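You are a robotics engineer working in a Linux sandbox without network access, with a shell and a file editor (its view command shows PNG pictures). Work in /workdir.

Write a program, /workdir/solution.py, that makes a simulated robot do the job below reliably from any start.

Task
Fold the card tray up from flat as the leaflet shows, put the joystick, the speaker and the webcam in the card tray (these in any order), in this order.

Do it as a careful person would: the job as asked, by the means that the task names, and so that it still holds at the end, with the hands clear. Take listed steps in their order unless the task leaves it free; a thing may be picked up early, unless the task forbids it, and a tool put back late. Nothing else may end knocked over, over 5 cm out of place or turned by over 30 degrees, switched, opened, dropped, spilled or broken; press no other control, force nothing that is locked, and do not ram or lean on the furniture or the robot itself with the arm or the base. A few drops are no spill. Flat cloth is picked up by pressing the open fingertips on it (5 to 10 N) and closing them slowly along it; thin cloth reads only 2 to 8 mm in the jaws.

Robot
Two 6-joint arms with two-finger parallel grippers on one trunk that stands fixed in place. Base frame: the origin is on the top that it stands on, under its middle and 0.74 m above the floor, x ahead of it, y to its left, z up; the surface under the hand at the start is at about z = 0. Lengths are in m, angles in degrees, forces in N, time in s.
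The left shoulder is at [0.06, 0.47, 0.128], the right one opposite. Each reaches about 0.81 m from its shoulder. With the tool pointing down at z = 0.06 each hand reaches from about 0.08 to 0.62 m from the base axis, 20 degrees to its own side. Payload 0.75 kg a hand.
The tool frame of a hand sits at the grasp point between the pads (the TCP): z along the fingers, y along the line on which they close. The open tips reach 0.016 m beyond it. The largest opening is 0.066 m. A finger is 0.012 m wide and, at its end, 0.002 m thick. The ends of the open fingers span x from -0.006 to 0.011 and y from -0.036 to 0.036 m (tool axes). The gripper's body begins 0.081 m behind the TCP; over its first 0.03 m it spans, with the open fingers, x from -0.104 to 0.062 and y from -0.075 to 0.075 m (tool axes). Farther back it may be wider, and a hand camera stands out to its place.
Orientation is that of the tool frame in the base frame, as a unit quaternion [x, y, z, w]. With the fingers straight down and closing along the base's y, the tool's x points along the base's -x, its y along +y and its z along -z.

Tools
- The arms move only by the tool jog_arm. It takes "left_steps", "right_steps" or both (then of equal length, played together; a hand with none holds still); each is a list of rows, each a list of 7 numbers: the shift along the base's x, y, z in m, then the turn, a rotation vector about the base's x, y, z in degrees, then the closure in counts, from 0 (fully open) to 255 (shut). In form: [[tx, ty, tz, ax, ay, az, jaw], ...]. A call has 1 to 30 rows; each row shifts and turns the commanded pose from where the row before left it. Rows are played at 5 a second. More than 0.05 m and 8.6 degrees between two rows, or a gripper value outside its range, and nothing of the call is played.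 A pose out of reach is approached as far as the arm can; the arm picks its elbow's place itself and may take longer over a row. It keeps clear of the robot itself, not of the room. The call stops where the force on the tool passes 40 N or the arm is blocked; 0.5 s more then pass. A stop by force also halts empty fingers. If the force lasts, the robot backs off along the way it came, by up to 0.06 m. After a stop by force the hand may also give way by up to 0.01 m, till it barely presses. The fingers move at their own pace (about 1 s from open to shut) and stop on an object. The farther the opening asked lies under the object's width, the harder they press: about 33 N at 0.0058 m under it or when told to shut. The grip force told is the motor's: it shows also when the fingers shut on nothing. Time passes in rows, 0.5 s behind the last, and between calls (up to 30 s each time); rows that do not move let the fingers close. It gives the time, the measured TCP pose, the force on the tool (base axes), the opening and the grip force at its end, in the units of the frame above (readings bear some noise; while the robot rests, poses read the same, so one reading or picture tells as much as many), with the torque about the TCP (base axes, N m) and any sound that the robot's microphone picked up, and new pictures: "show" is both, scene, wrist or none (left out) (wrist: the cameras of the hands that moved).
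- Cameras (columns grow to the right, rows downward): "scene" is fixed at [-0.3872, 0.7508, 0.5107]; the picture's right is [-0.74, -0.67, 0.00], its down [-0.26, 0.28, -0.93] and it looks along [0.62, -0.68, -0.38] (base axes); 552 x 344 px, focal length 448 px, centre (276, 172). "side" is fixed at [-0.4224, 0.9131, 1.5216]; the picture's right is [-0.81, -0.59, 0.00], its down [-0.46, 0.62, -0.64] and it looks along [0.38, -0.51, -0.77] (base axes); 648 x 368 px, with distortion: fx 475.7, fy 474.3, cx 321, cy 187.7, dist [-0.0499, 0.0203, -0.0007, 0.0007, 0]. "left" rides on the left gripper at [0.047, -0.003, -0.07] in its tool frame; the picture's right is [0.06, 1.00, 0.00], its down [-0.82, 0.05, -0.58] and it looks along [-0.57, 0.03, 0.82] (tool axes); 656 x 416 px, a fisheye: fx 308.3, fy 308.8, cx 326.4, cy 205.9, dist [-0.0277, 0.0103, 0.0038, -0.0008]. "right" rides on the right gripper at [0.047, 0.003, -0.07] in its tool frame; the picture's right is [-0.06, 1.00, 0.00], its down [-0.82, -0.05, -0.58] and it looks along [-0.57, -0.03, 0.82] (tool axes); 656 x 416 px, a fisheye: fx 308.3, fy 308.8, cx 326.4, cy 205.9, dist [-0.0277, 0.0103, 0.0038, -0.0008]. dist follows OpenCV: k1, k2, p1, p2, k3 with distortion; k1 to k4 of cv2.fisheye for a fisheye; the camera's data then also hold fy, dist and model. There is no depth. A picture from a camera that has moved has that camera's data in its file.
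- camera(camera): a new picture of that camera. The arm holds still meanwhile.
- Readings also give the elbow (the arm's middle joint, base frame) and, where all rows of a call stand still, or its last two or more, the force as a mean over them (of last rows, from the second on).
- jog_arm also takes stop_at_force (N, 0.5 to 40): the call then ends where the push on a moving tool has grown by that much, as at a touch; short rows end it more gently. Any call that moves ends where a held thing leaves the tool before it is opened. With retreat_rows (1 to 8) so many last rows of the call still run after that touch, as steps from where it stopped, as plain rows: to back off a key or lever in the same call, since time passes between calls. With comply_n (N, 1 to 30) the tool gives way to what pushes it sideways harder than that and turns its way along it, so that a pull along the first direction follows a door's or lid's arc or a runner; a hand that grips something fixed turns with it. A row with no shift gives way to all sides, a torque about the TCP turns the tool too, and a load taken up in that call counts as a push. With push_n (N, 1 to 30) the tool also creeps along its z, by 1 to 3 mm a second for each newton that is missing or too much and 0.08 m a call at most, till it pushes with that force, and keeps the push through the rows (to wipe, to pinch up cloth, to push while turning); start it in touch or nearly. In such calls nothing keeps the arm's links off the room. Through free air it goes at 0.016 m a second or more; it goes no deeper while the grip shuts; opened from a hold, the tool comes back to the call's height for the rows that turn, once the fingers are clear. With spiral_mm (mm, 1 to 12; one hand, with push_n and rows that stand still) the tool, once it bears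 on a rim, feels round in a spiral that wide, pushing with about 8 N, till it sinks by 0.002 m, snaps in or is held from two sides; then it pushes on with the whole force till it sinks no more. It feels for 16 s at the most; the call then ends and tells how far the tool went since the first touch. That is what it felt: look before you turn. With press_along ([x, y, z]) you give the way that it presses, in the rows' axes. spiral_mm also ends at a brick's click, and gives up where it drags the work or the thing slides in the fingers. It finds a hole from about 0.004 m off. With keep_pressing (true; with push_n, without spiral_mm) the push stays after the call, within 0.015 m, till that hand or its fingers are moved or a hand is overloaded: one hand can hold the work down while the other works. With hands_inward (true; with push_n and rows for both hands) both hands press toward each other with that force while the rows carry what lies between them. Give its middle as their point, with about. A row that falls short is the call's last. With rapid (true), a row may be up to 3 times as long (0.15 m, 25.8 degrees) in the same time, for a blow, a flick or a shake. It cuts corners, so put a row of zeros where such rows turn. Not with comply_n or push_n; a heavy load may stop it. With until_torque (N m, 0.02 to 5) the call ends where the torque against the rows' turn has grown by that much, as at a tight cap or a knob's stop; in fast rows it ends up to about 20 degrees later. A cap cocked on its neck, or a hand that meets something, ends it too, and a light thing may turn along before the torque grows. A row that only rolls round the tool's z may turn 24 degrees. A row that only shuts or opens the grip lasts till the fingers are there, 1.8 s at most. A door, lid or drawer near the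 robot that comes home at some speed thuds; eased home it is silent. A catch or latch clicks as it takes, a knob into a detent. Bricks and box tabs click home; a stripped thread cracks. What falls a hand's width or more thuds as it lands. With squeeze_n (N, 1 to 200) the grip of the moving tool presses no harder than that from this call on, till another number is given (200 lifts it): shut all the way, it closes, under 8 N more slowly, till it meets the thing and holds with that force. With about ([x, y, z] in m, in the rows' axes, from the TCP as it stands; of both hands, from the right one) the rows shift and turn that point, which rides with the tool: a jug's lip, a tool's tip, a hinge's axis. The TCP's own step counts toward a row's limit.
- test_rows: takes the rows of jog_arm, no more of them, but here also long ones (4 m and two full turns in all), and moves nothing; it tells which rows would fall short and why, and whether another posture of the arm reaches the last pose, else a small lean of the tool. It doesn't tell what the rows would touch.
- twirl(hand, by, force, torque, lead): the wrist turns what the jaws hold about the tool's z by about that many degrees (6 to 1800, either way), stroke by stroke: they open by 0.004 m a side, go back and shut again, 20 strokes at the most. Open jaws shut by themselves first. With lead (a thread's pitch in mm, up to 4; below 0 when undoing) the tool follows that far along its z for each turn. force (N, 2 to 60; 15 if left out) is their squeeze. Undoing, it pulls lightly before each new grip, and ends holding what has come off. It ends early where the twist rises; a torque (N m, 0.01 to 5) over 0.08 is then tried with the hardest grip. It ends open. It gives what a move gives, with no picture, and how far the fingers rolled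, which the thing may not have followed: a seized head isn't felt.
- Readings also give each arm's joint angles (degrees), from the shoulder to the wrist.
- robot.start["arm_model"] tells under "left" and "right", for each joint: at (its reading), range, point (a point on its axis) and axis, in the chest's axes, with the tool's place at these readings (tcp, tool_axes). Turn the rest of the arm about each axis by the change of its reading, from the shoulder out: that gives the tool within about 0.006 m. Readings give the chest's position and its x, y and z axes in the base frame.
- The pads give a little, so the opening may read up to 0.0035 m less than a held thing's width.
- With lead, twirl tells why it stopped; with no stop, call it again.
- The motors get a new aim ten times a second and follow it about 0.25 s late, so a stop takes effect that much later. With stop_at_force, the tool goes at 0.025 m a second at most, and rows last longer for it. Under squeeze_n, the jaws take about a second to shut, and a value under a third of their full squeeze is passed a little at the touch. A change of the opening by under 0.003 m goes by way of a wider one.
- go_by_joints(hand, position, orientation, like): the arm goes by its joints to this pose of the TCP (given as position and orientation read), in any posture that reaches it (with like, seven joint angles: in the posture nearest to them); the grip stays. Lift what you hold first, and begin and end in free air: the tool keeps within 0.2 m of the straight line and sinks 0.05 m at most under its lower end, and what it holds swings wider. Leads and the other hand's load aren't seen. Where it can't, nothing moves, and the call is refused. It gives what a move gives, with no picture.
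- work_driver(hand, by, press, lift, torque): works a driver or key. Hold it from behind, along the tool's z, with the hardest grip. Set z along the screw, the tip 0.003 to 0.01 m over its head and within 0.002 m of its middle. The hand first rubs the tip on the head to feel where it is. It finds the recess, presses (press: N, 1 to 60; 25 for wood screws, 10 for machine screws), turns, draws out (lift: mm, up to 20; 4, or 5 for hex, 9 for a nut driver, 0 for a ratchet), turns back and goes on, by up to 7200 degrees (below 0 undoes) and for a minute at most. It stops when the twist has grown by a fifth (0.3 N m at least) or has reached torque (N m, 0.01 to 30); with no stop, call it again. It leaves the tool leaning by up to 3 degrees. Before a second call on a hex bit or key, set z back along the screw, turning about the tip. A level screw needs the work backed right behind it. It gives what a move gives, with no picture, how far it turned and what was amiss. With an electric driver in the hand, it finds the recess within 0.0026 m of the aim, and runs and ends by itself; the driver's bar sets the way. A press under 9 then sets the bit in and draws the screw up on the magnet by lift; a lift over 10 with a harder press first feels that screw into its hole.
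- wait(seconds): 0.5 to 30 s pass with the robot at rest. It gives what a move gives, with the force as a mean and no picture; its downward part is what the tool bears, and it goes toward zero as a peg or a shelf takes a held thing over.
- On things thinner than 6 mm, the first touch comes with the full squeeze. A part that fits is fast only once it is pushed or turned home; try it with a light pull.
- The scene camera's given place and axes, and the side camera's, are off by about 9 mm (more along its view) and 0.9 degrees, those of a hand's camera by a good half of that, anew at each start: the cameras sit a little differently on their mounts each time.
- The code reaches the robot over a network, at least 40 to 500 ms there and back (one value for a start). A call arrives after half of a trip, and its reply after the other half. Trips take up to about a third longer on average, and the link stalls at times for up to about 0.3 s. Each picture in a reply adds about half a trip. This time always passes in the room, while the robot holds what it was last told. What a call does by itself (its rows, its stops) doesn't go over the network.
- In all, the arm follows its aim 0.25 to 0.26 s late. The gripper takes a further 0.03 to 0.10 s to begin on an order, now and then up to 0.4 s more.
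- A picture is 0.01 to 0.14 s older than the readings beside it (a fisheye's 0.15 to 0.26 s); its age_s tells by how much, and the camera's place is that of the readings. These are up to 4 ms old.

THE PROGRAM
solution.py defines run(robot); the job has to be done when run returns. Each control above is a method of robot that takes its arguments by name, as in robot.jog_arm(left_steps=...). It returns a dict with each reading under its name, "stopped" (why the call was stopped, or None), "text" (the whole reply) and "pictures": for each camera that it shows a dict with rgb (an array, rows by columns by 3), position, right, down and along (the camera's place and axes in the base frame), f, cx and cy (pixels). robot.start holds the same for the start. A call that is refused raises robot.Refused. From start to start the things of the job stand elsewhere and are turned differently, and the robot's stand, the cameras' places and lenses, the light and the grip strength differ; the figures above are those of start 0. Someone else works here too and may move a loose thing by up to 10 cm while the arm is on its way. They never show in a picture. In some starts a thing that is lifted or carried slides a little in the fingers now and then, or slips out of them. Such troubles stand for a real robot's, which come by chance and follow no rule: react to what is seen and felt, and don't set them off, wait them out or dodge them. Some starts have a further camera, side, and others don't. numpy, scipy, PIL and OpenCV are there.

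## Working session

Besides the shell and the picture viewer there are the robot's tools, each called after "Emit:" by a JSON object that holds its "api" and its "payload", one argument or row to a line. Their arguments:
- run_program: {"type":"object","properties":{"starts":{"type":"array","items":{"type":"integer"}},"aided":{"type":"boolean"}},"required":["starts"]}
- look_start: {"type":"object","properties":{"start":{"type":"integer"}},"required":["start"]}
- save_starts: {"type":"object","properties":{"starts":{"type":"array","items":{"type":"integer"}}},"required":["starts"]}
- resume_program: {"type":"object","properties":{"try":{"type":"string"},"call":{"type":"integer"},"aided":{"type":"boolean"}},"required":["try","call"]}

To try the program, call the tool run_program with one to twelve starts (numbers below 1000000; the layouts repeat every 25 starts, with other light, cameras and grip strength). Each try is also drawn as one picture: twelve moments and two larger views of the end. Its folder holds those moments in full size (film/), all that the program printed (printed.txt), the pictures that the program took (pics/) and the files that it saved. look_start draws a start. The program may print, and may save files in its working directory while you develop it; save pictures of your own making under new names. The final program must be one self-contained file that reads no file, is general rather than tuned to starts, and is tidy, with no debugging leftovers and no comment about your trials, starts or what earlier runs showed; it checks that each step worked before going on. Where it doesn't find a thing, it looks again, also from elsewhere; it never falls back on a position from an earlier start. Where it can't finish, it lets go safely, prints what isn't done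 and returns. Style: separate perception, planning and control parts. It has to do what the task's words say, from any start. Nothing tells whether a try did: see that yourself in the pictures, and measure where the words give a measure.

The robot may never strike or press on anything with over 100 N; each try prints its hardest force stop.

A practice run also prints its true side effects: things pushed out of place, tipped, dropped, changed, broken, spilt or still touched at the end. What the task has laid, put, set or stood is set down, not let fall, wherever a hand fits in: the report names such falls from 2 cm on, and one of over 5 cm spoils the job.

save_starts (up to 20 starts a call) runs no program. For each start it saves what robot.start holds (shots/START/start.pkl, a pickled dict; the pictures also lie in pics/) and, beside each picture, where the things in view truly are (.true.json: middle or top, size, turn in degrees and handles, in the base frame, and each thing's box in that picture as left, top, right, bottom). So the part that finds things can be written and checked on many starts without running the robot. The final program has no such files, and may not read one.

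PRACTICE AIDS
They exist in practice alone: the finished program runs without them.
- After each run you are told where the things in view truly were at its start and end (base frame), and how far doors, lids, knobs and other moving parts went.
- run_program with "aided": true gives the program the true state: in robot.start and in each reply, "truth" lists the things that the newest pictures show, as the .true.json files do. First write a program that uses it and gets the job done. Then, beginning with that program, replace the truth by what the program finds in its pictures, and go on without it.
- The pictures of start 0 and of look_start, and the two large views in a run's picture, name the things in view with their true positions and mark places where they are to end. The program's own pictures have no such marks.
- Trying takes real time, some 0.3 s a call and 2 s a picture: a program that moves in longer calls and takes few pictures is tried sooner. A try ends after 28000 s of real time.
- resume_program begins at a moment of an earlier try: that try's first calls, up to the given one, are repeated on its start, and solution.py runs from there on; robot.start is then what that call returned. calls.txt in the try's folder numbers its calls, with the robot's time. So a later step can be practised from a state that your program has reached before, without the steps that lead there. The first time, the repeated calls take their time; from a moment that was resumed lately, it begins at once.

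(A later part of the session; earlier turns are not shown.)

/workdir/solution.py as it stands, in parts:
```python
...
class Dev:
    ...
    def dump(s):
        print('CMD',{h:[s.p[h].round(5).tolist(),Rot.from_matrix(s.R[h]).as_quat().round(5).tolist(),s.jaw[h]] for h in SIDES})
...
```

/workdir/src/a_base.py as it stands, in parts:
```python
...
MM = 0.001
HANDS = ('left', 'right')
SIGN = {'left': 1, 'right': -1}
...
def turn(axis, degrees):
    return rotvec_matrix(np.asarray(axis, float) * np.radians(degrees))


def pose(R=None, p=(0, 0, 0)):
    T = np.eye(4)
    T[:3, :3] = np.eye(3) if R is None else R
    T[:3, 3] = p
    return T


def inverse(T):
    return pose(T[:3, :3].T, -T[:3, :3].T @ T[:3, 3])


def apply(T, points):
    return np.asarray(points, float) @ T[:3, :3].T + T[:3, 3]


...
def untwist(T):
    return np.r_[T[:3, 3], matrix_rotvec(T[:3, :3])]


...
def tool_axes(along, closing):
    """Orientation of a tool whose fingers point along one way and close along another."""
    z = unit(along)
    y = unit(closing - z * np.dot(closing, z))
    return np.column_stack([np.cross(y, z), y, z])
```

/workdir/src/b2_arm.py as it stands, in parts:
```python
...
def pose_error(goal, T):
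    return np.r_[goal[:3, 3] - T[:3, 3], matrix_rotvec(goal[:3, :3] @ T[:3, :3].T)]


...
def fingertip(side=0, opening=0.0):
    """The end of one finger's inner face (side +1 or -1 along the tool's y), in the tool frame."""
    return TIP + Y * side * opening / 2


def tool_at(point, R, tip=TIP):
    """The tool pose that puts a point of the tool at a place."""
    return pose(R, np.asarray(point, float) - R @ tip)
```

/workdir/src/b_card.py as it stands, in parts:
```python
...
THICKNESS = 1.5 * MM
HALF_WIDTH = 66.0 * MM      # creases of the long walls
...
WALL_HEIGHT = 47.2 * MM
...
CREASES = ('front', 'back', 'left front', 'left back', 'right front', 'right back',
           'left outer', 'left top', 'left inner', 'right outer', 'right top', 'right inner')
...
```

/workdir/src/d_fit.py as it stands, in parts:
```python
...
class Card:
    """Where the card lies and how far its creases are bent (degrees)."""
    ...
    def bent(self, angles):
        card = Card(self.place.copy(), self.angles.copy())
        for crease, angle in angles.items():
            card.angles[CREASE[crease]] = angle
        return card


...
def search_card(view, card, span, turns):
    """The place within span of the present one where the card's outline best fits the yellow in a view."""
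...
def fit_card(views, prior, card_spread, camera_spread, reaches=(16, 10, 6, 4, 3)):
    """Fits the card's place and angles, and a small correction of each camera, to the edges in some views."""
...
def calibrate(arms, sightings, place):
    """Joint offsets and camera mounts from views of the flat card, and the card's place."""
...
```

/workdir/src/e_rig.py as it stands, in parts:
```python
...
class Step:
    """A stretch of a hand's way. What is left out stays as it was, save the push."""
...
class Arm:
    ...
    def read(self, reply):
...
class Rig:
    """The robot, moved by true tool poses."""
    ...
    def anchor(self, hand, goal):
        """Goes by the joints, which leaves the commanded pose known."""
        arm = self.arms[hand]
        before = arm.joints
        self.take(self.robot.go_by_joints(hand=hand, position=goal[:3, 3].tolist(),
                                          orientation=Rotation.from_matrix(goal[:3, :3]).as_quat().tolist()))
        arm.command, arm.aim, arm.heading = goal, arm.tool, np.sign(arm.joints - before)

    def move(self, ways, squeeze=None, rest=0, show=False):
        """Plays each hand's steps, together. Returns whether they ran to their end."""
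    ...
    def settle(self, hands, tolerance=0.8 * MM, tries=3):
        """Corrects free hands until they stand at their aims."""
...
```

View /workdir/tmp/a.png

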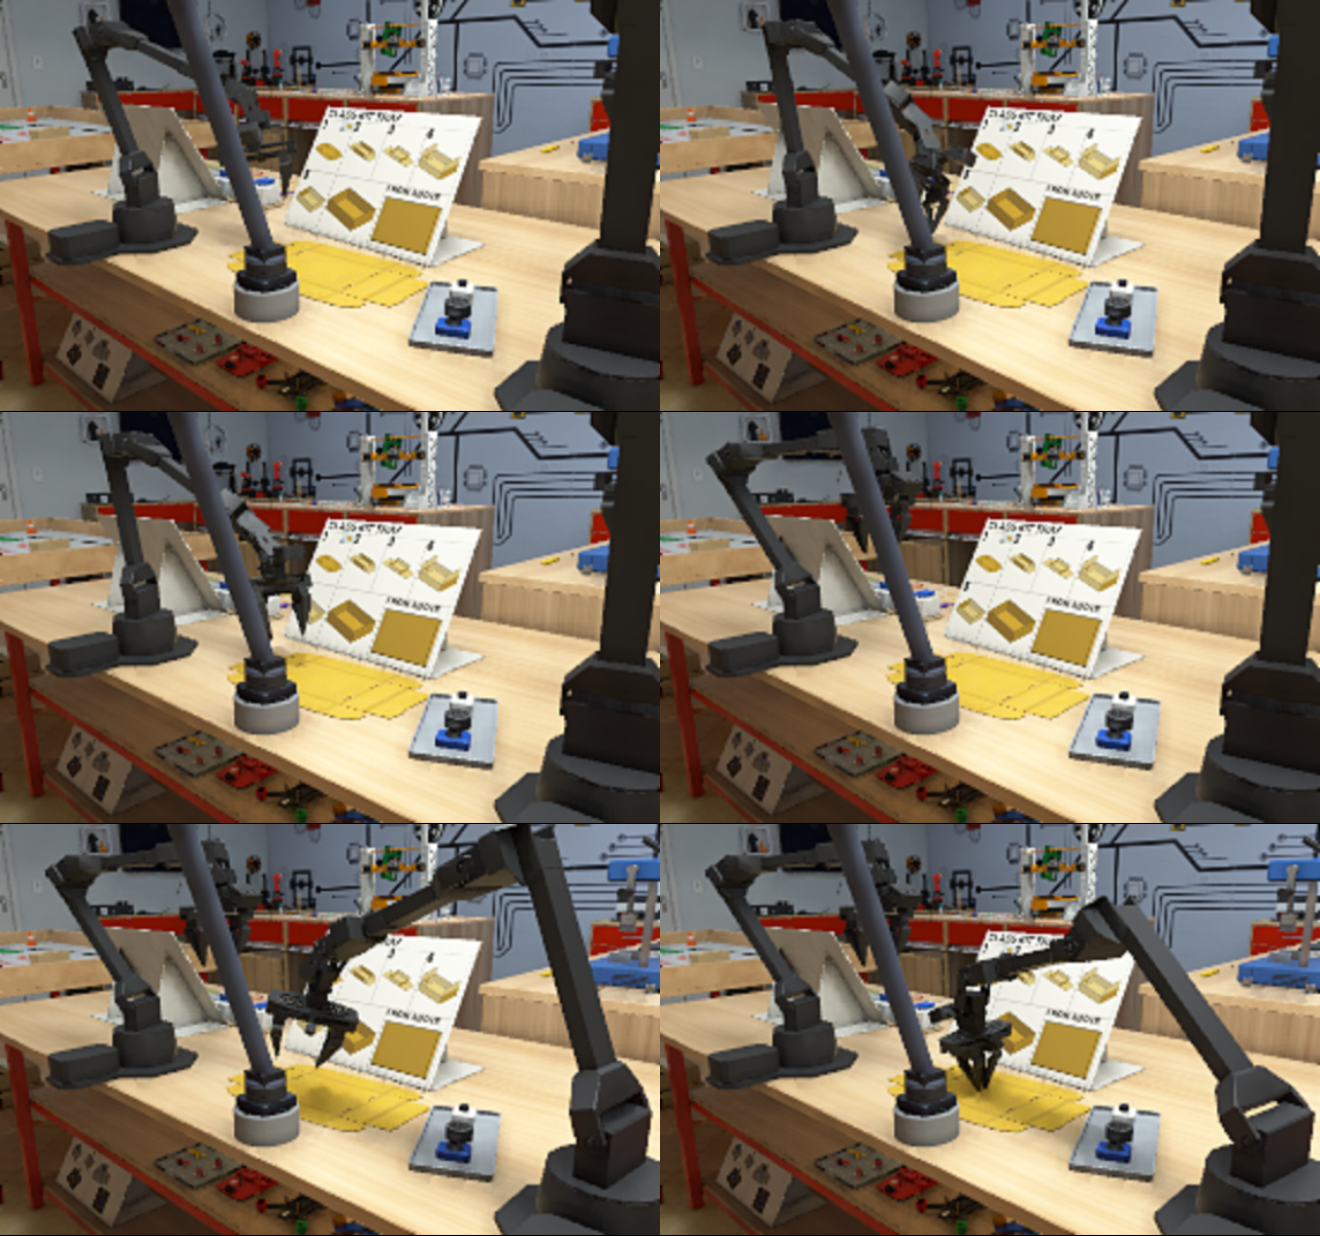

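```bash
cd /workdir; cat > dev/h.py <<'E'

import os,pickle,builtins,time,traceback
np.set_printoptions(precision=1,suppress=True,linewidth=200)
START=int(os.getcwd().split('start')[-1]) if 'start' in os.getcwd() else 0
def print(*a):
    with open('log.txt','a') as f: builtins.print(*a,file=f)
TRUTH={}; FRESH=set(); NPIC=[0]
SHORT={c:''.join(w[0] for w in c.split()) for c in CREASES}
def _note(rep):
    t=rep.get('truth')
    if t:
        if isinstance(t,dict): t=t.get('things',t)
        FRESH.clear()
        for x in t: TRUTH[x['name']]=x; FRESH.add(x['name'])
def tname(c):
    return 'card tray '+(c+' wall' if c in('front','back') or c.endswith(('outer','inner')) else c.replace('top','wall top') if c.endswith('top') else c+' ear')
def tangle(c): return TRUTH.get(tname(c),{}).get('now',0.0)
def tstate():
    c=TRUTH.get('card tray')
    if not c: return ''
    return '(%.0f %.0f %.0f y%.0f t%.0f) '%(*(np.array(c['centre'])*1e3),c['yaw']+90,c['tilt'])+' '.join('%s%s%.1f'%(SHORT[k],'=' if tname(k) in FRESH else '~',tangle(k)) for k in CREASES if abs(tangle(k))>0.6)
_take=Rig.take
def take(s,rep): _note(rep); return _take(s,rep)
Rig.take=take
_view=Rig.view
def view(s,hand,fresh=False):
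    v=_view(s,hand,fresh); NPIC[0]+=1
    pickle.dump(dict(pic=s.reply['pictures'][hand],camera=v.camera,hand=hand,joints=v.joints,opening=v.opening,truth=copy.deepcopy(TRUTH),fresh=set(FRESH),time=s.reply['time'],mount=s.arms[hand].mount,offsets=s.arms[hand].offsets),open('v%03d.pkl'%NPIC[0],'wb'))
    return v
Rig.view=view
def say(rig,tag,*hands):
    o='%6.1f %-9s'%(rig.reply['time'],tag)
    for h in hands:
        a=rig.arms[h]; e=pose_error(a.tool,a.aim); o+=' %s e%s%s F%s w%.1f g%.1f'%(h[0],(e[:3]*1e3).round(1),np.degrees(e[3:]).round(1),a.force.round().astype(int),a.width*1e3,a.grip)
    extra=[x for x in rig.reply['text'].split('\n') if not x.startswith(('left_','right_','time','chest','truth','left joints','right joints','stops so')) and 'picture' not in x]
    print(o.replace('[ ','[').replace('  ',' '),tstate(),*[x[:160] for x in extra])
def guarded(f):
    def run(robot):
        _note(robot.start)
        try: f(robot)
        except Exception: print(traceback.format_exc()[-900:])
    return run
E
cat > src/f_survey.py <<'E'

# ---------------------------------------------------------------------------
# Planning
# ---------------------------------------------------------------------------

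def hand_axes(hand, tilt=0.0, lean=0.0, yaw=0.0):
    """Fingers down and closing along x; tilted to point away from the arm, leant about y, turned about z."""
    s = SIGN[hand]
    return turn(Z, s * yaw) @ turn(X, -s * tilt) @ turn(Y, lean) @ tool_axes(-Z, s * X)


def rest_pose(hand):
    return pose(hand_axes(hand), (0.16, SIGN[hand] * 0.24, 0.2))


def survey_poses(hand, centre):
    """Poses from which a hand's camera sees the flat card in many ways."""
    stations = [((0, 0.17, 0.11), 28, 0, 30), ((-0.02, 0.15, 0.09), 0, 20, -25),
                ((0.02, 0.13, 0.08), 32, -14, -20), ((0, 0.15, 0.12), 0, -12, 20)]
    return [pose(hand_axes(hand, *angles), (centre[0] + x, centre[1] + SIGN[hand] * y, z))
            for (x, y, z), *angles in stations]


def survey(rig):
    for hand, arm in rig.arms.items():
        arm.aim = arm.tool
    rig.move({hand: [Step(rest_pose(hand))] for hand in HANDS})
    for hand in HANDS:
        rig.anchor(hand, rest_pose(hand))
    rig.move({hand: [Step(pose(hand_axes(hand), (0.16, SIGN[hand] * 0.19, 0.18)))] for hand in HANDS}, rest=3, show=True)
    views = [rig.view(hand) for hand in HANDS]
    card = search_card(views[0], Card(np.array([0.18, 0.03, 0.0])), 0.16, 45)
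    for poses in zip(*(survey_poses(hand, card.place) for hand in HANDS)):
        rig.move({hand: [Step(T)] for hand, T in zip(HANDS, poses)}, rest=3, show=True)
        views += [rig.view(hand) for hand in HANDS]
    sightings = []
    for view in views:
        fit = fit_card([view], card, np.full(15, 1e-6), np.r_[[0.02] * 3, [0.08] * 3], (45, 30, 16, 8, 4, 3))
        print(view.hand, fit.matched, fit.expected)
        if fit.matched > 50:
            sightings.append((view, fit.matches[0]))
    models, place, misfit = calibrate(rig.arms, sightings, card.place)
    for hand, arm in rig.arms.items():
        arm.offsets, arm.mount = models[hand]
        arm.aim = arm.tool
        print(hand, np.degrees(arm.offsets), untwist(inverse(arm.told_mount) @ arm.mount) * 1e3)
    print(place * [1e3, 1e3, 57.3], misfit)
    return Card(place)

E
cat > dev/x1.py <<'E'
def look(rig,hand,card,free=()):
    v=rig.view(hand); sp=np.r_[0.02,0.02,0.1,np.full(12,1e-3)]
    card=card.bent({c:tangle(c) for c in CREASES})
    f=fit_card([v],card,sp,np.r_[[.001]*3,[.005]*3],(25,16,8,4,3)); print('   look',f.card.place*[1e3,1e3,57.3],f.matched,f.expected,untwist(inverse(v.camera)@f.cameras[0])*1e3,'pic',NPIC[0]); return f.card
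@guarded
def run(robot):
    rig=Rig(robot); card=survey(rig); say(rig,'surveyed')
    sq,wall,push={12:(4,'front',16),5:(6,'back',16),3:(3,'back',22)}[START]
    h='left'; arm=rig.arms[h]; sx=-1 if wall=='front' else 1
    rig.move({'right':[Step(pose(hand_axes('right'),(0.16,-0.3,0.2)))]})
    def P(d,roll,w,z=0.0):
        F=card.frame; u=F[:3,0]*sx; R=turn(np.cross(u,Z),roll)@F[:3,:3]@hand_axes(h)
        return tool_at(apply(F,[sx*(HALF_WIDTH-d),0.03,THICKNESS+z]),R,fingertip(-sx,w))
    def span(d,roll):
        th=np.radians(roll)+np.arcsin(d/WALL_HEIGHT*np.sin(np.radians(roll)))
        return np.hypot(d+WALL_HEIGHT*np.cos(th),WALL_HEIGHT*np.sin(th))
    down=-Z*push
    for k in range(5):
        th=tangle(wall)
        if th>42: break
        d=0.014
        rig.move({h:[Step(P(d,-3,.066,0.06),0.066)]},squeeze=200,rest=2,show=True); card=look(rig,h,card)
        rig.move({h:[Step(P(d,-3,.066,0.012),speed=0.06)]},rest=1); say(rig,'hover',h); rig.settle([h]); say(rig,'settled',h)
        rig.move({h:[Step(P(d,-3,.066),speed=0.03),Step(push=down,rows=2)]}); say(rig,'down',h)
        w0=d+WALL_HEIGHT*np.cos(np.radians(th))
        rig.move({h:[Step(P(d,-3,w0),0.0,push=down,rows=4)]},squeeze=sq); say(rig,'close',h)
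        for a in (-1,1,3,6,9,12,15,18,21,24,28):
            rig.move({h:[Step(P(d,a,span(d,a)-(WALL_HEIGHT+d-w0)),push=down,speed=0.02)]}); say(rig,'roll%d'%a,h)
            if arm.width<w0-0.012: break
        rig.move({h:[Step(opening=0.066,push=down,rows=3),Step(P(d,a,.066,0.06),speed=0.06)]},squeeze=200); say(rig,'released',h)
    for over in (0,15,30):
        if tangle(wall)<35: break
        d=0.004
        rig.move({h:[Step(P(d,0,.05,0.065),0.05)]},squeeze=200,rest=2,show=True); card=look(rig,h,card)
        rig.move({h:[Step(P(d,0,.05,0.012),speed=0.06)]},rest=1); rig.settle([h])
        rig.move({h:[Step(P(d,0,.05),speed=0.03),Step(push=down,rows=2)]}); say(rig,'down',h)
        for ws in ((42,38,34),(30,26,22),(18,14,10),(6,0)):
            rig.move({h:[Step(P(d,0,w*MM),w*MM,push=down) for w in ws]},squeeze=12); say(rig,'close',h)
        for a in range(5,over+1,5):
            rig.move({h:[Step(P(d,a,0.002),push=down,speed=0.02)]}); say(rig,'over%d'%a,h)
        rig.move({h:[Step(P(d,over,0.002),rows=2),Step(P(d+0.006,over,0.03,0.003),0.03,rows=3),Step(P(d+0.006,0,.04,0.003),0.04,speed=0.06),Step(P(d+0.006,0,.04,0.07),speed=0.08)]},squeeze=200); say(rig,'released',h)
    rig.move({h:[Step(P(0.05,0,.05,0.12),0.066)]},squeeze=200,rest=2,show=True); card=look(rig,h,card); say(rig,'end')
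E
cat > b.sh <<'E'
#!/bin/bash
cd /workdir; cat src/a_base.py src/b_card.py src/b2_arm.py src/c_picture.py src/d_fit.py src/e_rig.py src/f_survey.py dev/h.py "$@" > solution.py; python3 -m py_compile solution.py; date
E
chmod +x b.sh; ./b.sh dev/x1.py
```

```text
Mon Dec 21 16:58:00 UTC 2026
```

Emit:
{"api": "run_program", "payload": {
  "starts": [12,5],
  "aided": true
}}

```text
start 12: the program ran to its end; ended at 103 s after 50 calls; force stops 0; side effects: none; picture: runs/014_start12/film.png
truly, at the start (base frame, m): card tray middle [0.182, 0.06, 0.001], turned -87.0 degrees; joystick middle [0.115, -0.256, 0.02], turned -65.0 degrees; card tray inside top [0.186, 0.06, 0.002], turned -87.0 degrees; speaker middle [0.173, -0.229, 0.014], turned -65.0 degrees; webcam middle [0.234, -0.2, 0.018], turned -65.0 degrees; purple plug middle [0.536, 0.501, 0.007], turned 90.0 degrees; purple plug middle [0.536, 0.559, 0.007], turned 90.0 degrees; purple lead middle [0.648, 0.53, 0.003]; kit parts tray middle [0.169, -0.231, 0.006], turned -65.0 degrees; white plug middle [0.536, 0.733, 0.007], turned 90.0 degrees; folding leaflet middle [0.422, 0.121, 0.133], turned -92.0 degrees; yellow lead middle [0.648, 0.646, 0.003]; wiring chart middle [0.286, 0.82, 0.133], turned 90.0 degrees; card tray left back ear middle [0.263, 0.187, 0.001], turned to 0.0 degrees (shut 90.0, open 0.0); card tray left inner wall middle [0.172, 0.23, 0.001], turned to 0.0 degrees (shut 90.0, open 0.0); white plug middle [0.536, 0.791, 0.007], turned 90.0 degrees
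truly, at the end (base frame, m): card tray middle [0.198, 0.063, 0.001], turned -85.0 degrees; joystick middle [0.115, -0.256, 0.02], turned -65.0 degrees; card tray inside top [0.202, 0.064, 0.002], turned -85.0 degrees; speaker middle [0.173, -0.229, 0.014], turned -65.0 degrees; webcam middle [0.234, -0.2, 0.018], turned -65.0 degrees; card tray front wall middle [0.109, 0.056, 0.001], turned to 0.6 degrees (shut 90.0, open 0.0); card tray left outer wall middle [0.188, 0.182, 0.001], turned to 0.0 degrees (shut 90.0, open 0.0); card tray left front ear middle [0.1, 0.178, 0.001], turned to 0.0 degrees (shut 90.0, open 0.0); card tray left wall top middle [0.186, 0.208, 0.001], turned to -0.0 degrees (shut 90.0, open 0.0); card tray back wall middle [0.288, 0.071, 0.001], turned to -0.0 degrees (shut 90.0, open 0.0); card tray right outer wall middle [0.208, -0.056, 0.001], turned to 0.0 degrees (shut 90.0, open 0.0); card tray right front ear middle [0.121, -0.066, 0.001], turned to 0.0 degrees (shut 90.0, open 0.0); card tray left inner wall middle [0.184, 0.233, 0.001], turned to -0.0 degrees (shut 90.0, open 0.0); kit parts tray middle [0.169, -0.231, 0.006], turned -65.0 degrees; card tray left back ear middle [0.276, 0.193, 0.001], turned to 0.0 degrees (shut 90.0, open 0.0); card tray right wall top middle [0.211, -0.082, 0.001], turned to -0.0 degrees (shut 90.0, open 0.0)
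truly, parts that move: card tray left back ear turns from 90 (shut) to 0 (open) degrees: 0 at the start, 0 to 0 on the way, 0 at the end; card tray left inner wall turns from 90 (shut) to 0 (open) degrees: 0 at the start, 0 to 0 on the way, -0 at the end; card tray left wall top turns from 90 (shut) to 0 (open) degrees: 0 at the start, 0 to 0 on the way, -0 at the end; card tray left outer wall turns from 90 (shut) to 0 (open) degrees: 0 at the start, 0 to 0.1 on the way, 0 at the end; card tray left front ear turns from 90 (shut) to 0 (open) degrees: 0 at the start, 0 to 0 on the way, 0 at the end; card tray right inner wall turns from 90 (shut) to 0 (open) degrees: 0 at the start, 0 to 0 on the way, 0 at the end; card tray right wall top turns from 90 (shut) to 0 (open) degrees: 0 at the start, 0 to 0 on the way, -0 at the end; card tray right outer wall turns from 90 (shut) to 0 (open) degrees: 0 at the start, 0 to 0 on the way, 0 at the end

start 5: the program ran to its end; ended at 99 s after 63 calls; force stops 0; side effects: none; picture: runs/014_start5/film.png
truly, at the start (base frame, m): card tray middle [0.165, 0.062, 0.001], turned -90.0 degrees; joystick middle [0.184, -0.221, 0.02], turned 136.0 degrees; card tray inside top [0.169, 0.062, 0.002], turned -90.0 degrees; speaker middle [0.139, -0.267, 0.014], turned 136.0 degrees; webcam middle [0.092, -0.316, 0.018], turned 136.0 degrees; card tray right back ear middle [0.253, -0.06, 0.001], turned to 0.0 degrees (shut 90.0, open 0.0); folding leaflet middle [0.425, 0.086, 0.133], turned -97.0 degrees; card tray back wall middle [0.255, 0.062, 0.001], turned to 0.0 degrees (shut 90.0, open 0.0); card tray right outer wall middle [0.165, -0.057, 0.001], turned to 0.0 degrees (shut 90.0, open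 0.0); card tray right wall top middle [0.165, -0.083, 0.001], turned to 0.0 degrees (shut 90.0, open 0.0); card tray right inner wall middle [0.165, -0.109, 0.001], turned to 0.0 degrees (shut 90.0, open 0.0); card tray left back ear middle [0.253, 0.184, 0.001], turned to 0.0 degrees (shut 90.0, open 0.0); card tray right front ear middle [0.077, -0.06, 0.001], turned to 0.0 degrees (shut 90.0, open 0.0); card tray front wall middle [0.075, 0.062, 0.001], turned to 0.0 degrees (shut 90.0, open 0.0); card tray left outer wall middle [0.165, 0.181, 0.001], turned to 0.0 degrees (shut 90.0, open 0.0); card tray left wall top middle [0.165, 0.207, 0.001], turned to 0.0 degrees (shut 90.0, open 0.0)
truly, at the end (base frame, m): card tray middle [0.125, 0.07, 0.001], turned -86.0 degrees; joystick middle [0.184, -0.221, 0.02], turned 136.0 degrees; card tray inside top [0.129, 0.071, 0.002], turned -86.0 degrees; speaker middle [0.139, -0.267, 0.014], turned 136.0 degrees; webcam middle [0.092, -0.316, 0.018], turned 136.0 degrees; card tray back wall middle [0.215, 0.077, 0.004], turned to 6.9 degrees (shut 90.0, open 0.0); card tray left back ear middle [0.204, 0.199, 0.004], turned to 0.2 degrees (shut 90.0, open 0.0); card tray left outer wall middle [0.117, 0.19, 0.001], turned to 0.0 degrees (shut 90.0, open 0.0); card tray left wall top middle [0.115, 0.215, 0.001], turned to 0.0 degrees (shut 90.0, open 0.0); card tray front wall middle [0.036, 0.064, 0.001], turned to 0.0 degrees (shut 90.0, open 0.0); kit parts tray middle [0.142, -0.264, 0.006], turned 136.0 degrees; card tray right back ear middle [0.222, -0.045, 0.004], turned to 0.2 degrees (shut 90.0, open 0.0); card tray left inner wall middle [0.113, 0.241, 0.001], turned to 0.0 degrees (shut 90.0, open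 0.0); card tray right outer wall middle [0.134, -0.049, 0.001], turned to 0.1 degrees (shut 90.0, open 0.0); card tray left front ear middle [0.028, 0.186, 0.001], turned to 0.1 degrees (shut 90.0, open 0.0); card tray right wall top middle [0.136, -0.074, 0.001], turned to -0.0 degrees (shut 90.0, open 0.0)
truly, parts that move: card tray right back ear turns from 90 (shut) to 0 (open) degrees: 0 at the start, 0 to 0.2 on the way, 0.2 at the end; card tray back wall turns from 90 (shut) to 0 (open) degrees: 0 at the start, 0 to 20.2 on the way, 6.9 at the end; card tray right outer wall turns from 90 (shut) to 0 (open) degrees: 0 at the start, 0 to 0.4 on the way, 0.1 at the end; card tray right wall top turns from 90 (shut) to 0 (open) degrees: 0 at the start, 0 to 0 on the way, -0 at the end; card tray right inner wall turns from 90 (shut) to 0 (open) degrees: 0 at the start, 0 to 0 on the way, 0 at the end; card tray left back ear turns from 90 (shut) to 0 (open) degrees: 0 at the start, 0 to 0.2 on the way, 0.2 at the end; card tray right front ear turns from 90 (shut) to 0 (open) degrees: 0 at the start, 0 to 0 on the way, 0 at the end; card tray front wall turns from 90 (shut) to 0 (open) degrees: 0 at the start, 0 to 0.1 on the way, 0 at the end
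```

```bash
cd /workdir; head -60 runs/014_start12/log.txt | cut -c1-200
```

```text
left 178 205
right 190 230
left 148 195
right 142 187
left 172 238
right 156 223
left 152 193
right 139 183
left 168 237
right 163 217
left [ 1.2  0.5 -0.4 -2.2 -0.9  1.5] [-3.1  2.2 -1.6  2.  -1.  -9.9]
right [ 0.1  0.5 -0.5 -1.6 -0.2 -1.6] [ -4.4   3.4  -1.5 -11.8   3.9   6.2]
[187.8  57.4   3.2] 0.23147658068985338
 22.5 surveyed  (182 60 1 y3 t0) 
   look [189.   53.7   3.3] 118 151 [ 0.   0.1 -0.2 -1.5  3.1  2. ] pic 11
 31.8 hover   l e[0.1 0.4 -0.5][-0. -0.2 0.2] F[0 -1 4] w65.9 g0.1 (182 60 1 y3 t0) 
 31.8 settled  l e[0.1 0.4 -0.5][-0. -0.2 0.2] F[0 -1 4] w65.9 g0.1 (182 60 1 y3 t0) 
 33.5 down   l e[-0.5 0.4 2.8][-0.3 0.1 0.2] F[1 6 22] w65.2 g0.1 (182 60 1 y3 t0) 
 35.3 close   l e[-10.3 -0.7  1.8][-0.2 1.1 -0.4] F[-6 3 20] w49.8 g6.0 (181 60 1 y3 t0) 
 36.8 roll-1  l e[-8.5 -0.6 1.2][-0.1 0.5 -0.9] F[-5 3 12] w45.1 g3.6 (181 60 1 y3 t0) 
 40.6 released l e[-2.4 1.6 -3.4][0.5 0.4 -0.3] F[1 0 -4] w66.2 g0.0 (182 60 1 y3 t0) 
   look [189.6  54.6   3.4] 112 149 [ 0.   0.  -0.1 -2.4  2.1  1.3] pic 12
 44.3 hover   l e[0.8 -0.9 -1. ][-0.1 0.2 -0.2] F[0 0 4] w66.2 g0.0 (182 60 1 y3 t0) 
 48.0 settled  l e[1. -2.1 0.6][-0.3 -0.2 0.1] F[1 -2 -4] w66.2 g0.1 (182 60 1 y3 t0) 
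 49.8 down   l e[0.3 -0.6 3. ][-0.7 -0.4 0. ] F[2 0 16] w65.3 g0.1 (182 60 1 y3 t0) 
 51.4 close   l e[-9.9 -1.4 1.9][-0.6 0.8 0.1] F[-7 1 13] w49.5 g4.0 (182 60 1 y3 t0) 
 52.9 roll-1  l e[-5.9 0.1 1.1][-0.2 0.1 -0.7] F[-2 0 4] w42.6 g0.1 (186 61 1 y3 t0) 
 56.6 released l e[-1.2 1.  0.6][-0.2 -0.1 0.3] F[1 1 -5] w65.7 g0.0 (191 61 1 y3 t0) 
   look [197.8  55.3   3.3] 112 148 [-0.   0.2 -0.3 -2.1  2.3  1.6] pic 13
 60.2 hover   l e[-0.7 -0.3 2.3][-0.5 -0.3 0.2] F[-1 -1 3] w65.7 g0.0 (191 61 1 y3 t0) 
 63.9 settled  l e[-0.4 1.1 -0.5][0.4 0.1 -0.1] F[-1 2 -5] w65.7 g0.1 (191 61 1 y3 t0) 
 65.5 down   l e[-0.9 0.6 2.6][-0.3 0.4 0. ] F[0 -3 24] w65.5 g0.1 (191 61 1 y3 t0) 
 67.1 close   l e[-9.5 -0.4 1.9][0.  1.4 -0.1] F[-5 6 18] w51.9 g3.6 (190 61 1 y3 t0) 
 68.6 roll-1  l e[-7.5 0.  0.9][0.  0.5 -0.5] F[-5 4 14] w46.6 g11.6 (190 61 1 y3 t0) 
 71.9 released l e[-1.2 0.3 -2.9][0.3 0.3 0.1] F[-1 -1 -5] w66.2 g0.1 (190 61 1 y3 t0) 
   look [197.7  55.3   3.2] 116 149 [ 0.   0.2 -0.3 -2.   2.1  1.4] pic 14
 75.8 hover   l e[-0.4 0.3 1.2][0.1 0.1 0.2] F[0 -2 3] w66.2 g0.0 (190 61 1 y3 t0) 
 77.0 settled  l e[-0.8 -0.2 0.1][-0.2 0.1 -0.3] F[-1 -2 2] w66.2 g0.0 (190 61 1 y3 t0) 
 78.6 down   l e[-0.4 0.1 2.8][-0.1 0.1 0.1] F[-1 3 23] w65.6 g0.1 (190 61 1 y3 t0) 
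 80.2 close   l e[-9.6 -0.9 1.7][-0.  1.1 -0.1] F[-6 7 21] w51.3 g2.6 (190 61 1 y3 t0) 
 81.8 roll-1  l e[-7.4 -0.7 0.9][0.  0.5 -0.8] F[-5 1 10] w46.0 g10.4 (191 61 1 y3 t0) 
 85.2 released l e[-0.3 0.5 -3.9][0.5 0.2 0.2] F[-1 1 -4] w65.9 g0.0 (191 61 1 y3 t0) 
   look [198.8  55.4   3.2] 117 151 [ 0.   0.2 -0.3 -3.1  3.1  2. ] pic 15
 88.8 hover   l e[1.2 0.5 1.2][-0.  0.  0.3] F[0 -2 2] w65.9 g0.0 (191 61 1 y3 t0) 
 92.6 settled  l e[0.1 -0.4 -1.1][-0.1 -0.1 0.1] F[0 -8 -3] w65.9 g0.0 (191 61 1 y3 t0) 
 94.2 down   l e[1.1 -1.3 2.6][-0.7 0.  0.3] F[0 -3 20] w65.9 g0.1 (191 61 1 y3 t0) 
 95.8 close   l e[-8.5 -2.3 1.8][-0.5 0.9 0. ] F[-5 5 17] w51.1 g2.9 (191 61 1 y3 t0) 
 97.3 roll-1  l e[-6.8 -2.1 0.9][-0.6 0.3 -0.5] F[-4 -2 10] w47.3 g2.7 (192 61 1 y3 t0) f=0.8
 101.0 released l e[-1.9 -0.2 -0.7][-0.3 -0. -0.1] F[0 1 -4] w65.8 g0.1 (198 63 1 y5 t0) 
   look [205.9  58.7   5. ] 132 155 [-0.   0.2 -0.2 -2.1  3.2  2.4] pic 16
 102.8 end    (198 63 1 y5 t0) 
```

```bash
cd /workdir; tail -n +13 runs/014_start5/log.txt | grep -v hover | cut -c1-150
```

```text
[168.2  62.2  -0.3] 0.2412282580847946
 19.9 surveyed  (165 62 1 y0 t0) 
   look [168.8  63.6  -0.4] 108 147 [-0.   0.5 -0.7  0.5  1.   0.6] pic 11
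 30.9 settled  l e[-0.5 1.2 -0.9][0.1 0.1 -0.1] F[1 -2 0] w66.2 g0.1 (165 62 1 y0 t0) 
 32.3 down   l e[-0.5 0.9 -0.1][0.4 -0.3 -0.3] F[-1 1 18] w66.0 g0.1 (165 62 1 y0 t0) 
 33.7 close   l e[5.1 1.4 -0.6][0.1 -1. -0.4] F[6 -6 11] w56.0 g3.4 (166 62 1 y0 t0) 
 35.0 roll-1  l e[4.6 1.3 -1.1][0.4 -0.3 0. ] F[7 -6 11] w53.7 g5.0 (167 62 1 y0 t0) b=1.6
 35.7 roll1   l e[4.4 1.7 -1.1][0.1 -0.1 0.1] F[7 -7 10] w53.7 g5.3 (166 62 1 y0 t0) b=3.7
 36.5 roll3   l e[4.4 1.9 -1.4][0. 0.1 0.3] F[7 -7 10] w53.6 g4.6 (166 62 1 y0 t0) b=5.8
 37.5 roll6   l e[4.1 1.8 -1.5][-0.1 0.3 0.4] F[7 -6 10] w53.8 g4.5 (166 62 1 y0 t0) b=9.0
 38.9 roll9   l e[-3.7 1.7 -2.9][0.4 0.7 0.3] F[2 -3 11] w38.0 g0.0 (166 62 1 y0 t0) 
 41.7 released l e[0.5 1.5 -3.8][0.6 0.4 0.2] F[0 -1 -4] w66.1 g0.1 (157 65 1 y1 t0) 
   look [161.7  66.2   0.7] 104 145 [ 0.   0.2 -0.2 -1.1  3.2  2.2] pic 12
 48.0 settled  l e[0.6 1.2 -1.5][0.2 0.1 -0.1] F[0 -1 -5] w66.1 g0.1 (157 65 1 y1 t0) 
 49.4 down   l e[0.8 1.5 0.1][-0.2 -0.1 -0. ] F[-1 -1 17] w65.4 g0.1 (157 65 1 y1 t0) 
 50.7 close   l e[6.3 2.3 -0.6][-0.5 -0.7 0.1] F[7 -6 7] w51.1 g2.8 (159 65 1 y1 t0) 
 51.5 roll-1  l e[5.9 2.7 -0.9][-0.2 -0.1 0.3] F[7 -6 9] w48.4 g7.6 (158 65 1 y1 t0) b=1.5
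 54.5 released l e[1.4 1. -0.9][-0.1 0. -0.2] F[0 -1 -3] w66.3 g0.1 (150 66 1 y2 t0) b=1.3
   look [154.3  67.5   1.1] 102 145 [-0.   0.3 -0.4  0.1  2.4  1.6] pic 13
 58.5 settled  l e[0.5 -0.3 0.1][0.  0.1 -0.1] F[-3 7 1] w66.3 g0.1 (150 66 1 y2 t0) b=1.3
 59.9 down   l e[-0.1 0.5 -0.1][0.2 -0.3 -0.3] F[0 3 18] w65.6 g0.0 (150 66 1 y2 t0) b=1.3
 61.3 close   l e[5.7 0.5 -0.5][-0.1 -1. -0.1] F[7 -7 12] w58.2 g3.4 (151 66 1 y2 t0) b=1.3
 62.0 roll-1  l e[4.2 0.9 -0.9][0. -0.2 0.2] F[6 -6 12] w53.7 g3.5 (151 66 1 y2 t0) b=2.9
 62.8 roll1   l e[3.9 1. -1.1][-0.4 -0.1 0.4] F[6 -7 12] w53.7 g3.8 (151 66 1 y2 t0) b=5.0
 64.1 roll3   l e[3.7 1. -1. ][-0.2 -0.3 0.5] F[6 -7 11] w53.1 g6.3 (151 66 1 y2 t0) b=7.6
 65.1 roll6   l e[3.2 1.1 -1.4][0. 0.1 0.8] F[7 -6 10] w53.0 g6.7 (151 66 1 y2 t0) b=10.5
 66.0 roll9   l e[3.2 1.6 -1.5][-0.1 0.4 0.9] F[6 -6 11] w53.0 g5.5 (150 66 1 y2 t0) b=13.7
 67.0 roll12  l e[2.7 1.5 -1.6][-0.3 0.5 1. ] F[6 -7 10] w52.9 g5.0 (150 66 1 y2 t0) b=17.0
 68.0 roll15  l e[2.7 1.6 -1.8][-0.1 0.6 1.1] F[6 -6 10] w52.8 g4.1 (150 66 1 y2 t0) b=20.2
 69.5 roll18  l e[-4.  1.7 -3.7][-0.  0.9 1. ] F[2 -3 10] w39.7 g0.0 (149 66 1 y3 t0) b=4.4
 72.3 released l e[1.8 1.3 -3.4][0.4 0.1 0.9] F[0 -1 -5] w65.7 g0.1 (143 68 1 y3 t0) b=4.5
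   look [146.7  69.5   2.9] 103 145 [ 0.   0.2 -0.3 -1.3  3.1  2.3] pic 14
 76.1 settled  l e[0.1 -0.  0.2][0.1 -0.3 -0.1] F[2 0 3] w65.7 g0.0 (143 68 1 y3 t0) b=4.5
 77.5 down   l e[-0.9 -0.5 0.2][-0. -0.  0.2] F[0 0 20] w65.6 g0.1 (143 68 1 y3 t0) b=4.5
 78.8 close   l e[7.4 0.5 -0.5][-0.5 -0.8 0. ] F[7 -6 12] w50.9 g4.0 (144 68 1 y3 t0) b=4.5
 80.1 roll-1  l e[6.4 0.6 -0.9][-0.3 -0.3 0.8] F[7 -5 11] w49.4 g8.1 (144 68 1 y3 t0) b=5.9
 80.9 roll1   l e[6.3 0.6 -1.2][-0.4 0.  0.9] F[7 -6 11] w49.4 g7.9 (144 68 1 y3 t0) b=7.6
 81.7 roll3   l e[5.7 1.1 -1.1][-0.3 0.  1. ] F[6 -6 12] w48.7 g7.0 (143 68 1 y4 t0) b=9.7
 84.2 released l e[1.8 0.9 -3.8][0.6 0.3 0.7] F[0 0 -4] w65.7 g0.0 (135 69 1 y4 t0) b=6.7
   look [139.5  70.8   3.3] 101 144 [ 0.   0.1 -0.1 -1.7  3.1  2.2] pic 15
 90.2 settled  l e[1. -2.1 0.9][-0.3 -0.1 -0. ] F[0 -1 -3] w65.7 g0.0 (135 69 1 y4 t0) b=6.7
 91.6 down   l e[-0. -0.2 0.4][-0. -0.2 -0.1] F[0 -2 18] w65.7 g0.0 (135 69 1 y4 t0) b=6.7
 93.0 close   l e[6.3 0.9 -0.5][-0.3 -0.7 -0.1] F[7 -5 8] w51.4 g3.9 (136 70 1 y4 t0) b=6.7
 94.6 roll-1  l e[4.9 2. -0.5][-0. -0.5 0.3] F[4 -2 8] w45.8 g5.8 (134 70 1 y4 t0) b=8.9
 97.4 released l e[1.5 0.4 -1.7][0.4 0.1 -0.2] F[0 0 -4] w65.6 g0.0 (125 70 1 y4 t0) b=6.9
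   look [130.7  69.9   4. ] 123 156 [ 0.  -0.4  0.5 -1.5  2.   1.4] pic 16
 99.0 end    (125 70 1 y4 t0) b=6.9
```

```bash
cd /workdir; python3 - <<'E'
s=open('dev/x1.py').read()
a=s.index("    for k in range(5):"); b=s.index("    for over in")
s=s[:a]+'''    for k in range(6):
        th=tangle(wall)
        if th>42: break
        d=0.016 if th<2 else 0.014; r0=-1.5 if th<2 else 0
        rig.move({h:[Step(P(d,r0,.066,0.06),0.066)]},squeeze=200,rest=2,show=True); card=look(rig,h,card)
        rig.move({h:[Step(P(d,r0,.066,0.008),speed=0.06)]},rest=1); rig.settle([h],1.2*MM,2)
        rig.move({h:[Step(P(d,r0,.066),speed=0.03),Step(push=down,rows=2)]}); say(rig,'down',h)
        w0=d+WALL_HEIGHT*np.cos(np.radians(th))
        rig.move({h:[Step(P(d,r0,w0),0.0,push=down,rows=3)]},squeeze=sq); say(rig,'close',h)
        for a in ((0,2,5) if th<2 else (3,8,14,20) if th<12 else (5,12,20,28)):
            rig.move({h:[Step(P(d,a,span(d,a)-(WALL_HEIGHT+d-w0)),push=down,speed=0.06)]}); say(rig,'roll%d'%a,h)
            if arm.width<w0-0.012: break
        w=min(0.066,arm.width+0.008)
        rig.move({h:[Step(P(d,a,w,0.001),w,rows=2),Step(P(d,a,w,0.003),rows=2)]},squeeze=200); say(rig,'released',h)
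        rig.move({h:[Step(P(d+0.004,a*.5,w,0.06),speed=0.08)]})
'''+s[b:]
s=s.replace("12:(4,'front',16),5:(6,'back',16)","12:(4,'back',16),5:(6,'front',16)")
open('dev/x2.py','w').write(s)
E
./b.sh dev/x2.py
```

```text
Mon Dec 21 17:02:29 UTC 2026
```

Emit:
{"api": "run_program", "payload": {
  "starts": [12,5],
  "aided": true
}}

```text
start 12: the program ran to its end; ended at 123 s after 73 calls; force stops 0; side effects: none; picture: runs/015_start12/film.png
truly, at the start (base frame, m): card tray middle [0.182, 0.06, 0.001], turned -87.0 degrees; joystick middle [0.115, -0.256, 0.02], turned -65.0 degrees; card tray inside top [0.186, 0.06, 0.002], turned -87.0 degrees; speaker middle [0.173, -0.229, 0.014], turned -65.0 degrees; webcam middle [0.234, -0.2, 0.018], turned -65.0 degrees; purple plug middle [0.536, 0.501, 0.007], turned 90.0 degrees; purple plug middle [0.536, 0.559, 0.007], turned 90.0 degrees; purple lead middle [0.648, 0.53, 0.003]; kit parts tray middle [0.169, -0.231, 0.006], turned -65.0 degrees; white plug middle [0.536, 0.733, 0.007], turned 90.0 degrees; folding leaflet middle [0.422, 0.121, 0.133], turned -92.0 degrees; yellow lead middle [0.648, 0.646, 0.003]; wiring chart middle [0.286, 0.82, 0.133], turned 90.0 degrees; card tray left back ear middle [0.263, 0.187, 0.001], turned to 0.0 degrees (shut 90.0, open 0.0); card tray left inner wall middle [0.172, 0.23, 0.001], turned to 0.0 degrees (shut 90.0, open 0.0); white plug middle [0.536, 0.791, 0.007], turned 90.0 degrees
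truly, at the end (base frame, m): card tray middle [0.183, 0.064, 0.001], turned -87.0 degrees; joystick middle [0.115, -0.256, 0.02], turned -65.0 degrees; card tray inside top [0.187, 0.064, 0.002], turned -87.0 degrees; speaker middle [0.173, -0.229, 0.014], turned -65.0 degrees; webcam middle [0.234, -0.2, 0.018], turned -65.0 degrees; card tray back wall middle [0.272, 0.069, 0.001], turned to 0.0 degrees (shut 90.0, open 0.0); card tray left outer wall middle [0.176, 0.183, 0.001], turned to 0.1 degrees (shut 90.0, open 0.0); card tray left back ear middle [0.264, 0.191, 0.001], turned to 0.0 degrees (shut 90.0, open 0.0); card tray left wall top middle [0.174, 0.209, 0.001], turned to -0.0 degrees (shut 90.0, open 0.0); card tray front wall middle [0.093, 0.058, 0.001], turned to 0.0 degrees (shut 90.0, open 0.0); card tray right outer wall middle [0.19, -0.056, 0.001], turned to 0.1 degrees (shut 90.0, open 0.0); card tray left inner wall middle [0.173, 0.234, 0.001], turned to -0.0 degrees (shut 90.0, open 0.0); folding leaflet middle [0.422, 0.121, 0.133], turned -92.0 degrees; card tray right back ear middle [0.278, -0.054, 0.001], turned to 0.0 degrees (shut 90.0, open 0.0); kit parts tray middle [0.169, -0.231, 0.006], turned -65.0 degrees; card tray left front ear middle [0.088, 0.181, 0.001], turned to 0.0 degrees (shut 90.0, open 0.0)
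truly, parts that move: card tray left back ear turns from 90 (shut) to 0 (open) degrees: 0 at the start, 0 to 0 on the way, 0 at the end; card tray left inner wall turns from 90 (shut) to 0 (open) degrees: 0 at the start, 0 to 0 on the way, -0 at the end; card tray left wall top turns from 90 (shut) to 0 (open) degrees: 0 at the start, 0 to 0 on the way, -0 at the end; card tray left outer wall turns from 90 (shut) to 0 (open) degrees: 0 at the start, 0 to 0.2 on the way, 0.1 at the end; card tray left front ear turns from 90 (shut) to 0 (open) degrees: 0 at the start, 0 to 0 on the way, 0 at the end; card tray right inner wall turns from 90 (shut) to 0 (open) degrees: 0 at the start, 0 to 0 on the way, 0 at the end; card tray right wall top turns from 90 (shut) to 0 (open) degrees: 0 at the start, 0 to 0 on the way, 0 at the end; card tray right outer wall turns from 90 (shut) to 0 (open) degrees: 0 at the start, 0 to 0.1 on the way, 0.1 at the end

start 5: the program ran to its end; ended at 96 s after 67 calls; force stops 0; side effects: none; picture: runs/015_start5/film.png
truly, at the start (base frame, m): card tray middle [0.165, 0.062, 0.001], turned -90.0 degrees; joystick middle [0.184, -0.221, 0.02], turned 136.0 degrees; card tray inside top [0.169, 0.062, 0.002], turned -90.0 degrees; speaker middle [0.139, -0.267, 0.014], turned 136.0 degrees; webcam middle [0.092, -0.316, 0.018], turned 136.0 degrees; card tray right back ear middle [0.253, -0.06, 0.001], turned to 0.0 degrees (shut 90.0, open 0.0); folding leaflet middle [0.425, 0.086, 0.133], turned -97.0 degrees; card tray back wall middle [0.255, 0.062, 0.001], turned to 0.0 degrees (shut 90.0, open 0.0); card tray right outer wall middle [0.165, -0.057, 0.001], turned to 0.0 degrees (shut 90.0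, open 0.0); card tray right wall top middle [0.165, -0.083, 0.001], turned to 0.0 degrees (shut 90.0, open 0.0); card tray right inner wall middle [0.165, -0.109, 0.001], turned to 0.0 degrees (shut 90.0, open 0.0); card tray left back ear middle [0.253, 0.184, 0.001], turned to 0.0 degrees (shut 90.0, open 0.0); card tray right front ear middle [0.077, -0.06, 0.001], turned to 0.0 degrees (shut 90.0, open 0.0); card tray front wall middle [0.075, 0.062, 0.001], turned to 0.0 degrees (shut 90.0, open 0.0); card tray left outer wall middle [0.165, 0.181, 0.001], turned to 0.0 degrees (shut 90.0, open 0.0); card tray left wall top middle [0.165, 0.207, 0.001], turned to 0.0 degrees (shut 90.0, open 0.0)
truly, at the end (base frame, m): card tray middle [0.159, 0.06, 0.001], turned -90.0 degrees; joystick middle [0.184, -0.221, 0.02], turned 136.0 degrees; card tray inside top [0.163, 0.06, 0.002], turned -90.0 degrees; speaker middle [0.139, -0.267, 0.014], turned 136.0 degrees; webcam middle [0.092, -0.316, 0.018], turned 136.0 degrees; card tray front wall middle [0.069, 0.06, 0.001], turned to 0.0 degrees (shut 90.0, open 0.0); card tray left outer wall middle [0.159, 0.179, 0.001], turned to 0.1 degrees (shut 90.0, open 0.0); card tray left front ear middle [0.071, 0.182, 0.001], turned to 0.0 degrees (shut 90.0, open 0.0); card tray left wall top middle [0.159, 0.205, 0.001], turned to -0.0 degrees (shut 90.0, open 0.0); card tray back wall middle [0.249, 0.06, 0.001], turned to 0.0 degrees (shut 90.0, open 0.0); kit parts tray middle [0.142, -0.264, 0.006], turned 136.0 degrees; card tray left inner wall middle [0.159, 0.23, 0.001], turned to -0.0 degrees (shut 90.0, open 0.0); card tray right outer wall middle [0.159, -0.06, 0.001], turned to 0.1 degrees (shut 90.0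, open 0.0); card tray right front ear middle [0.071, -0.063, 0.001], turned to 0.0 degrees (shut 90.0, open 0.0); card tray left back ear middle [0.247, 0.182, 0.001], turned to 0.0 degrees (shut 90.0, open 0.0); card tray right wall top middle [0.159, -0.086, 0.001], turned to 0.0 degrees (shut 90.0, open 0.0)
truly, parts that move: card tray right back ear turns from 90 (shut) to 0 (open) degrees: 0 at the start, 0 to 0 on the way, 0 at the end; card tray back wall turns from 90 (shut) to 0 (open) degrees: 0 at the start, 0 to 0 on the way, 0 at the end; card tray right outer wall turns from 90 (shut) to 0 (open) degrees: 0 at the start, 0 to 0.2 on the way, 0.1 at the end; card tray right wall top turns from 90 (shut) to 0 (open) degrees: 0 at the start, 0 to 0 on the way, 0 at the end; card tray right inner wall turns from 90 (shut) to 0 (open) degrees: 0 at the start, 0 to 0 on the way, 0 at the end; card tray left back ear turns from 90 (shut) to 0 (open) degrees: 0 at the start, 0 to 0 on the way, 0 at the end; card tray right front ear turns from 90 (shut) to 0 (open) degrees: 0 at the start, 0 to 0 on the way, 0 at the end; card tray front wall turns from 90 (shut) to 0 (open) degrees: 0 at the start, 0 to 9.1 on the way, 0 at the end
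```

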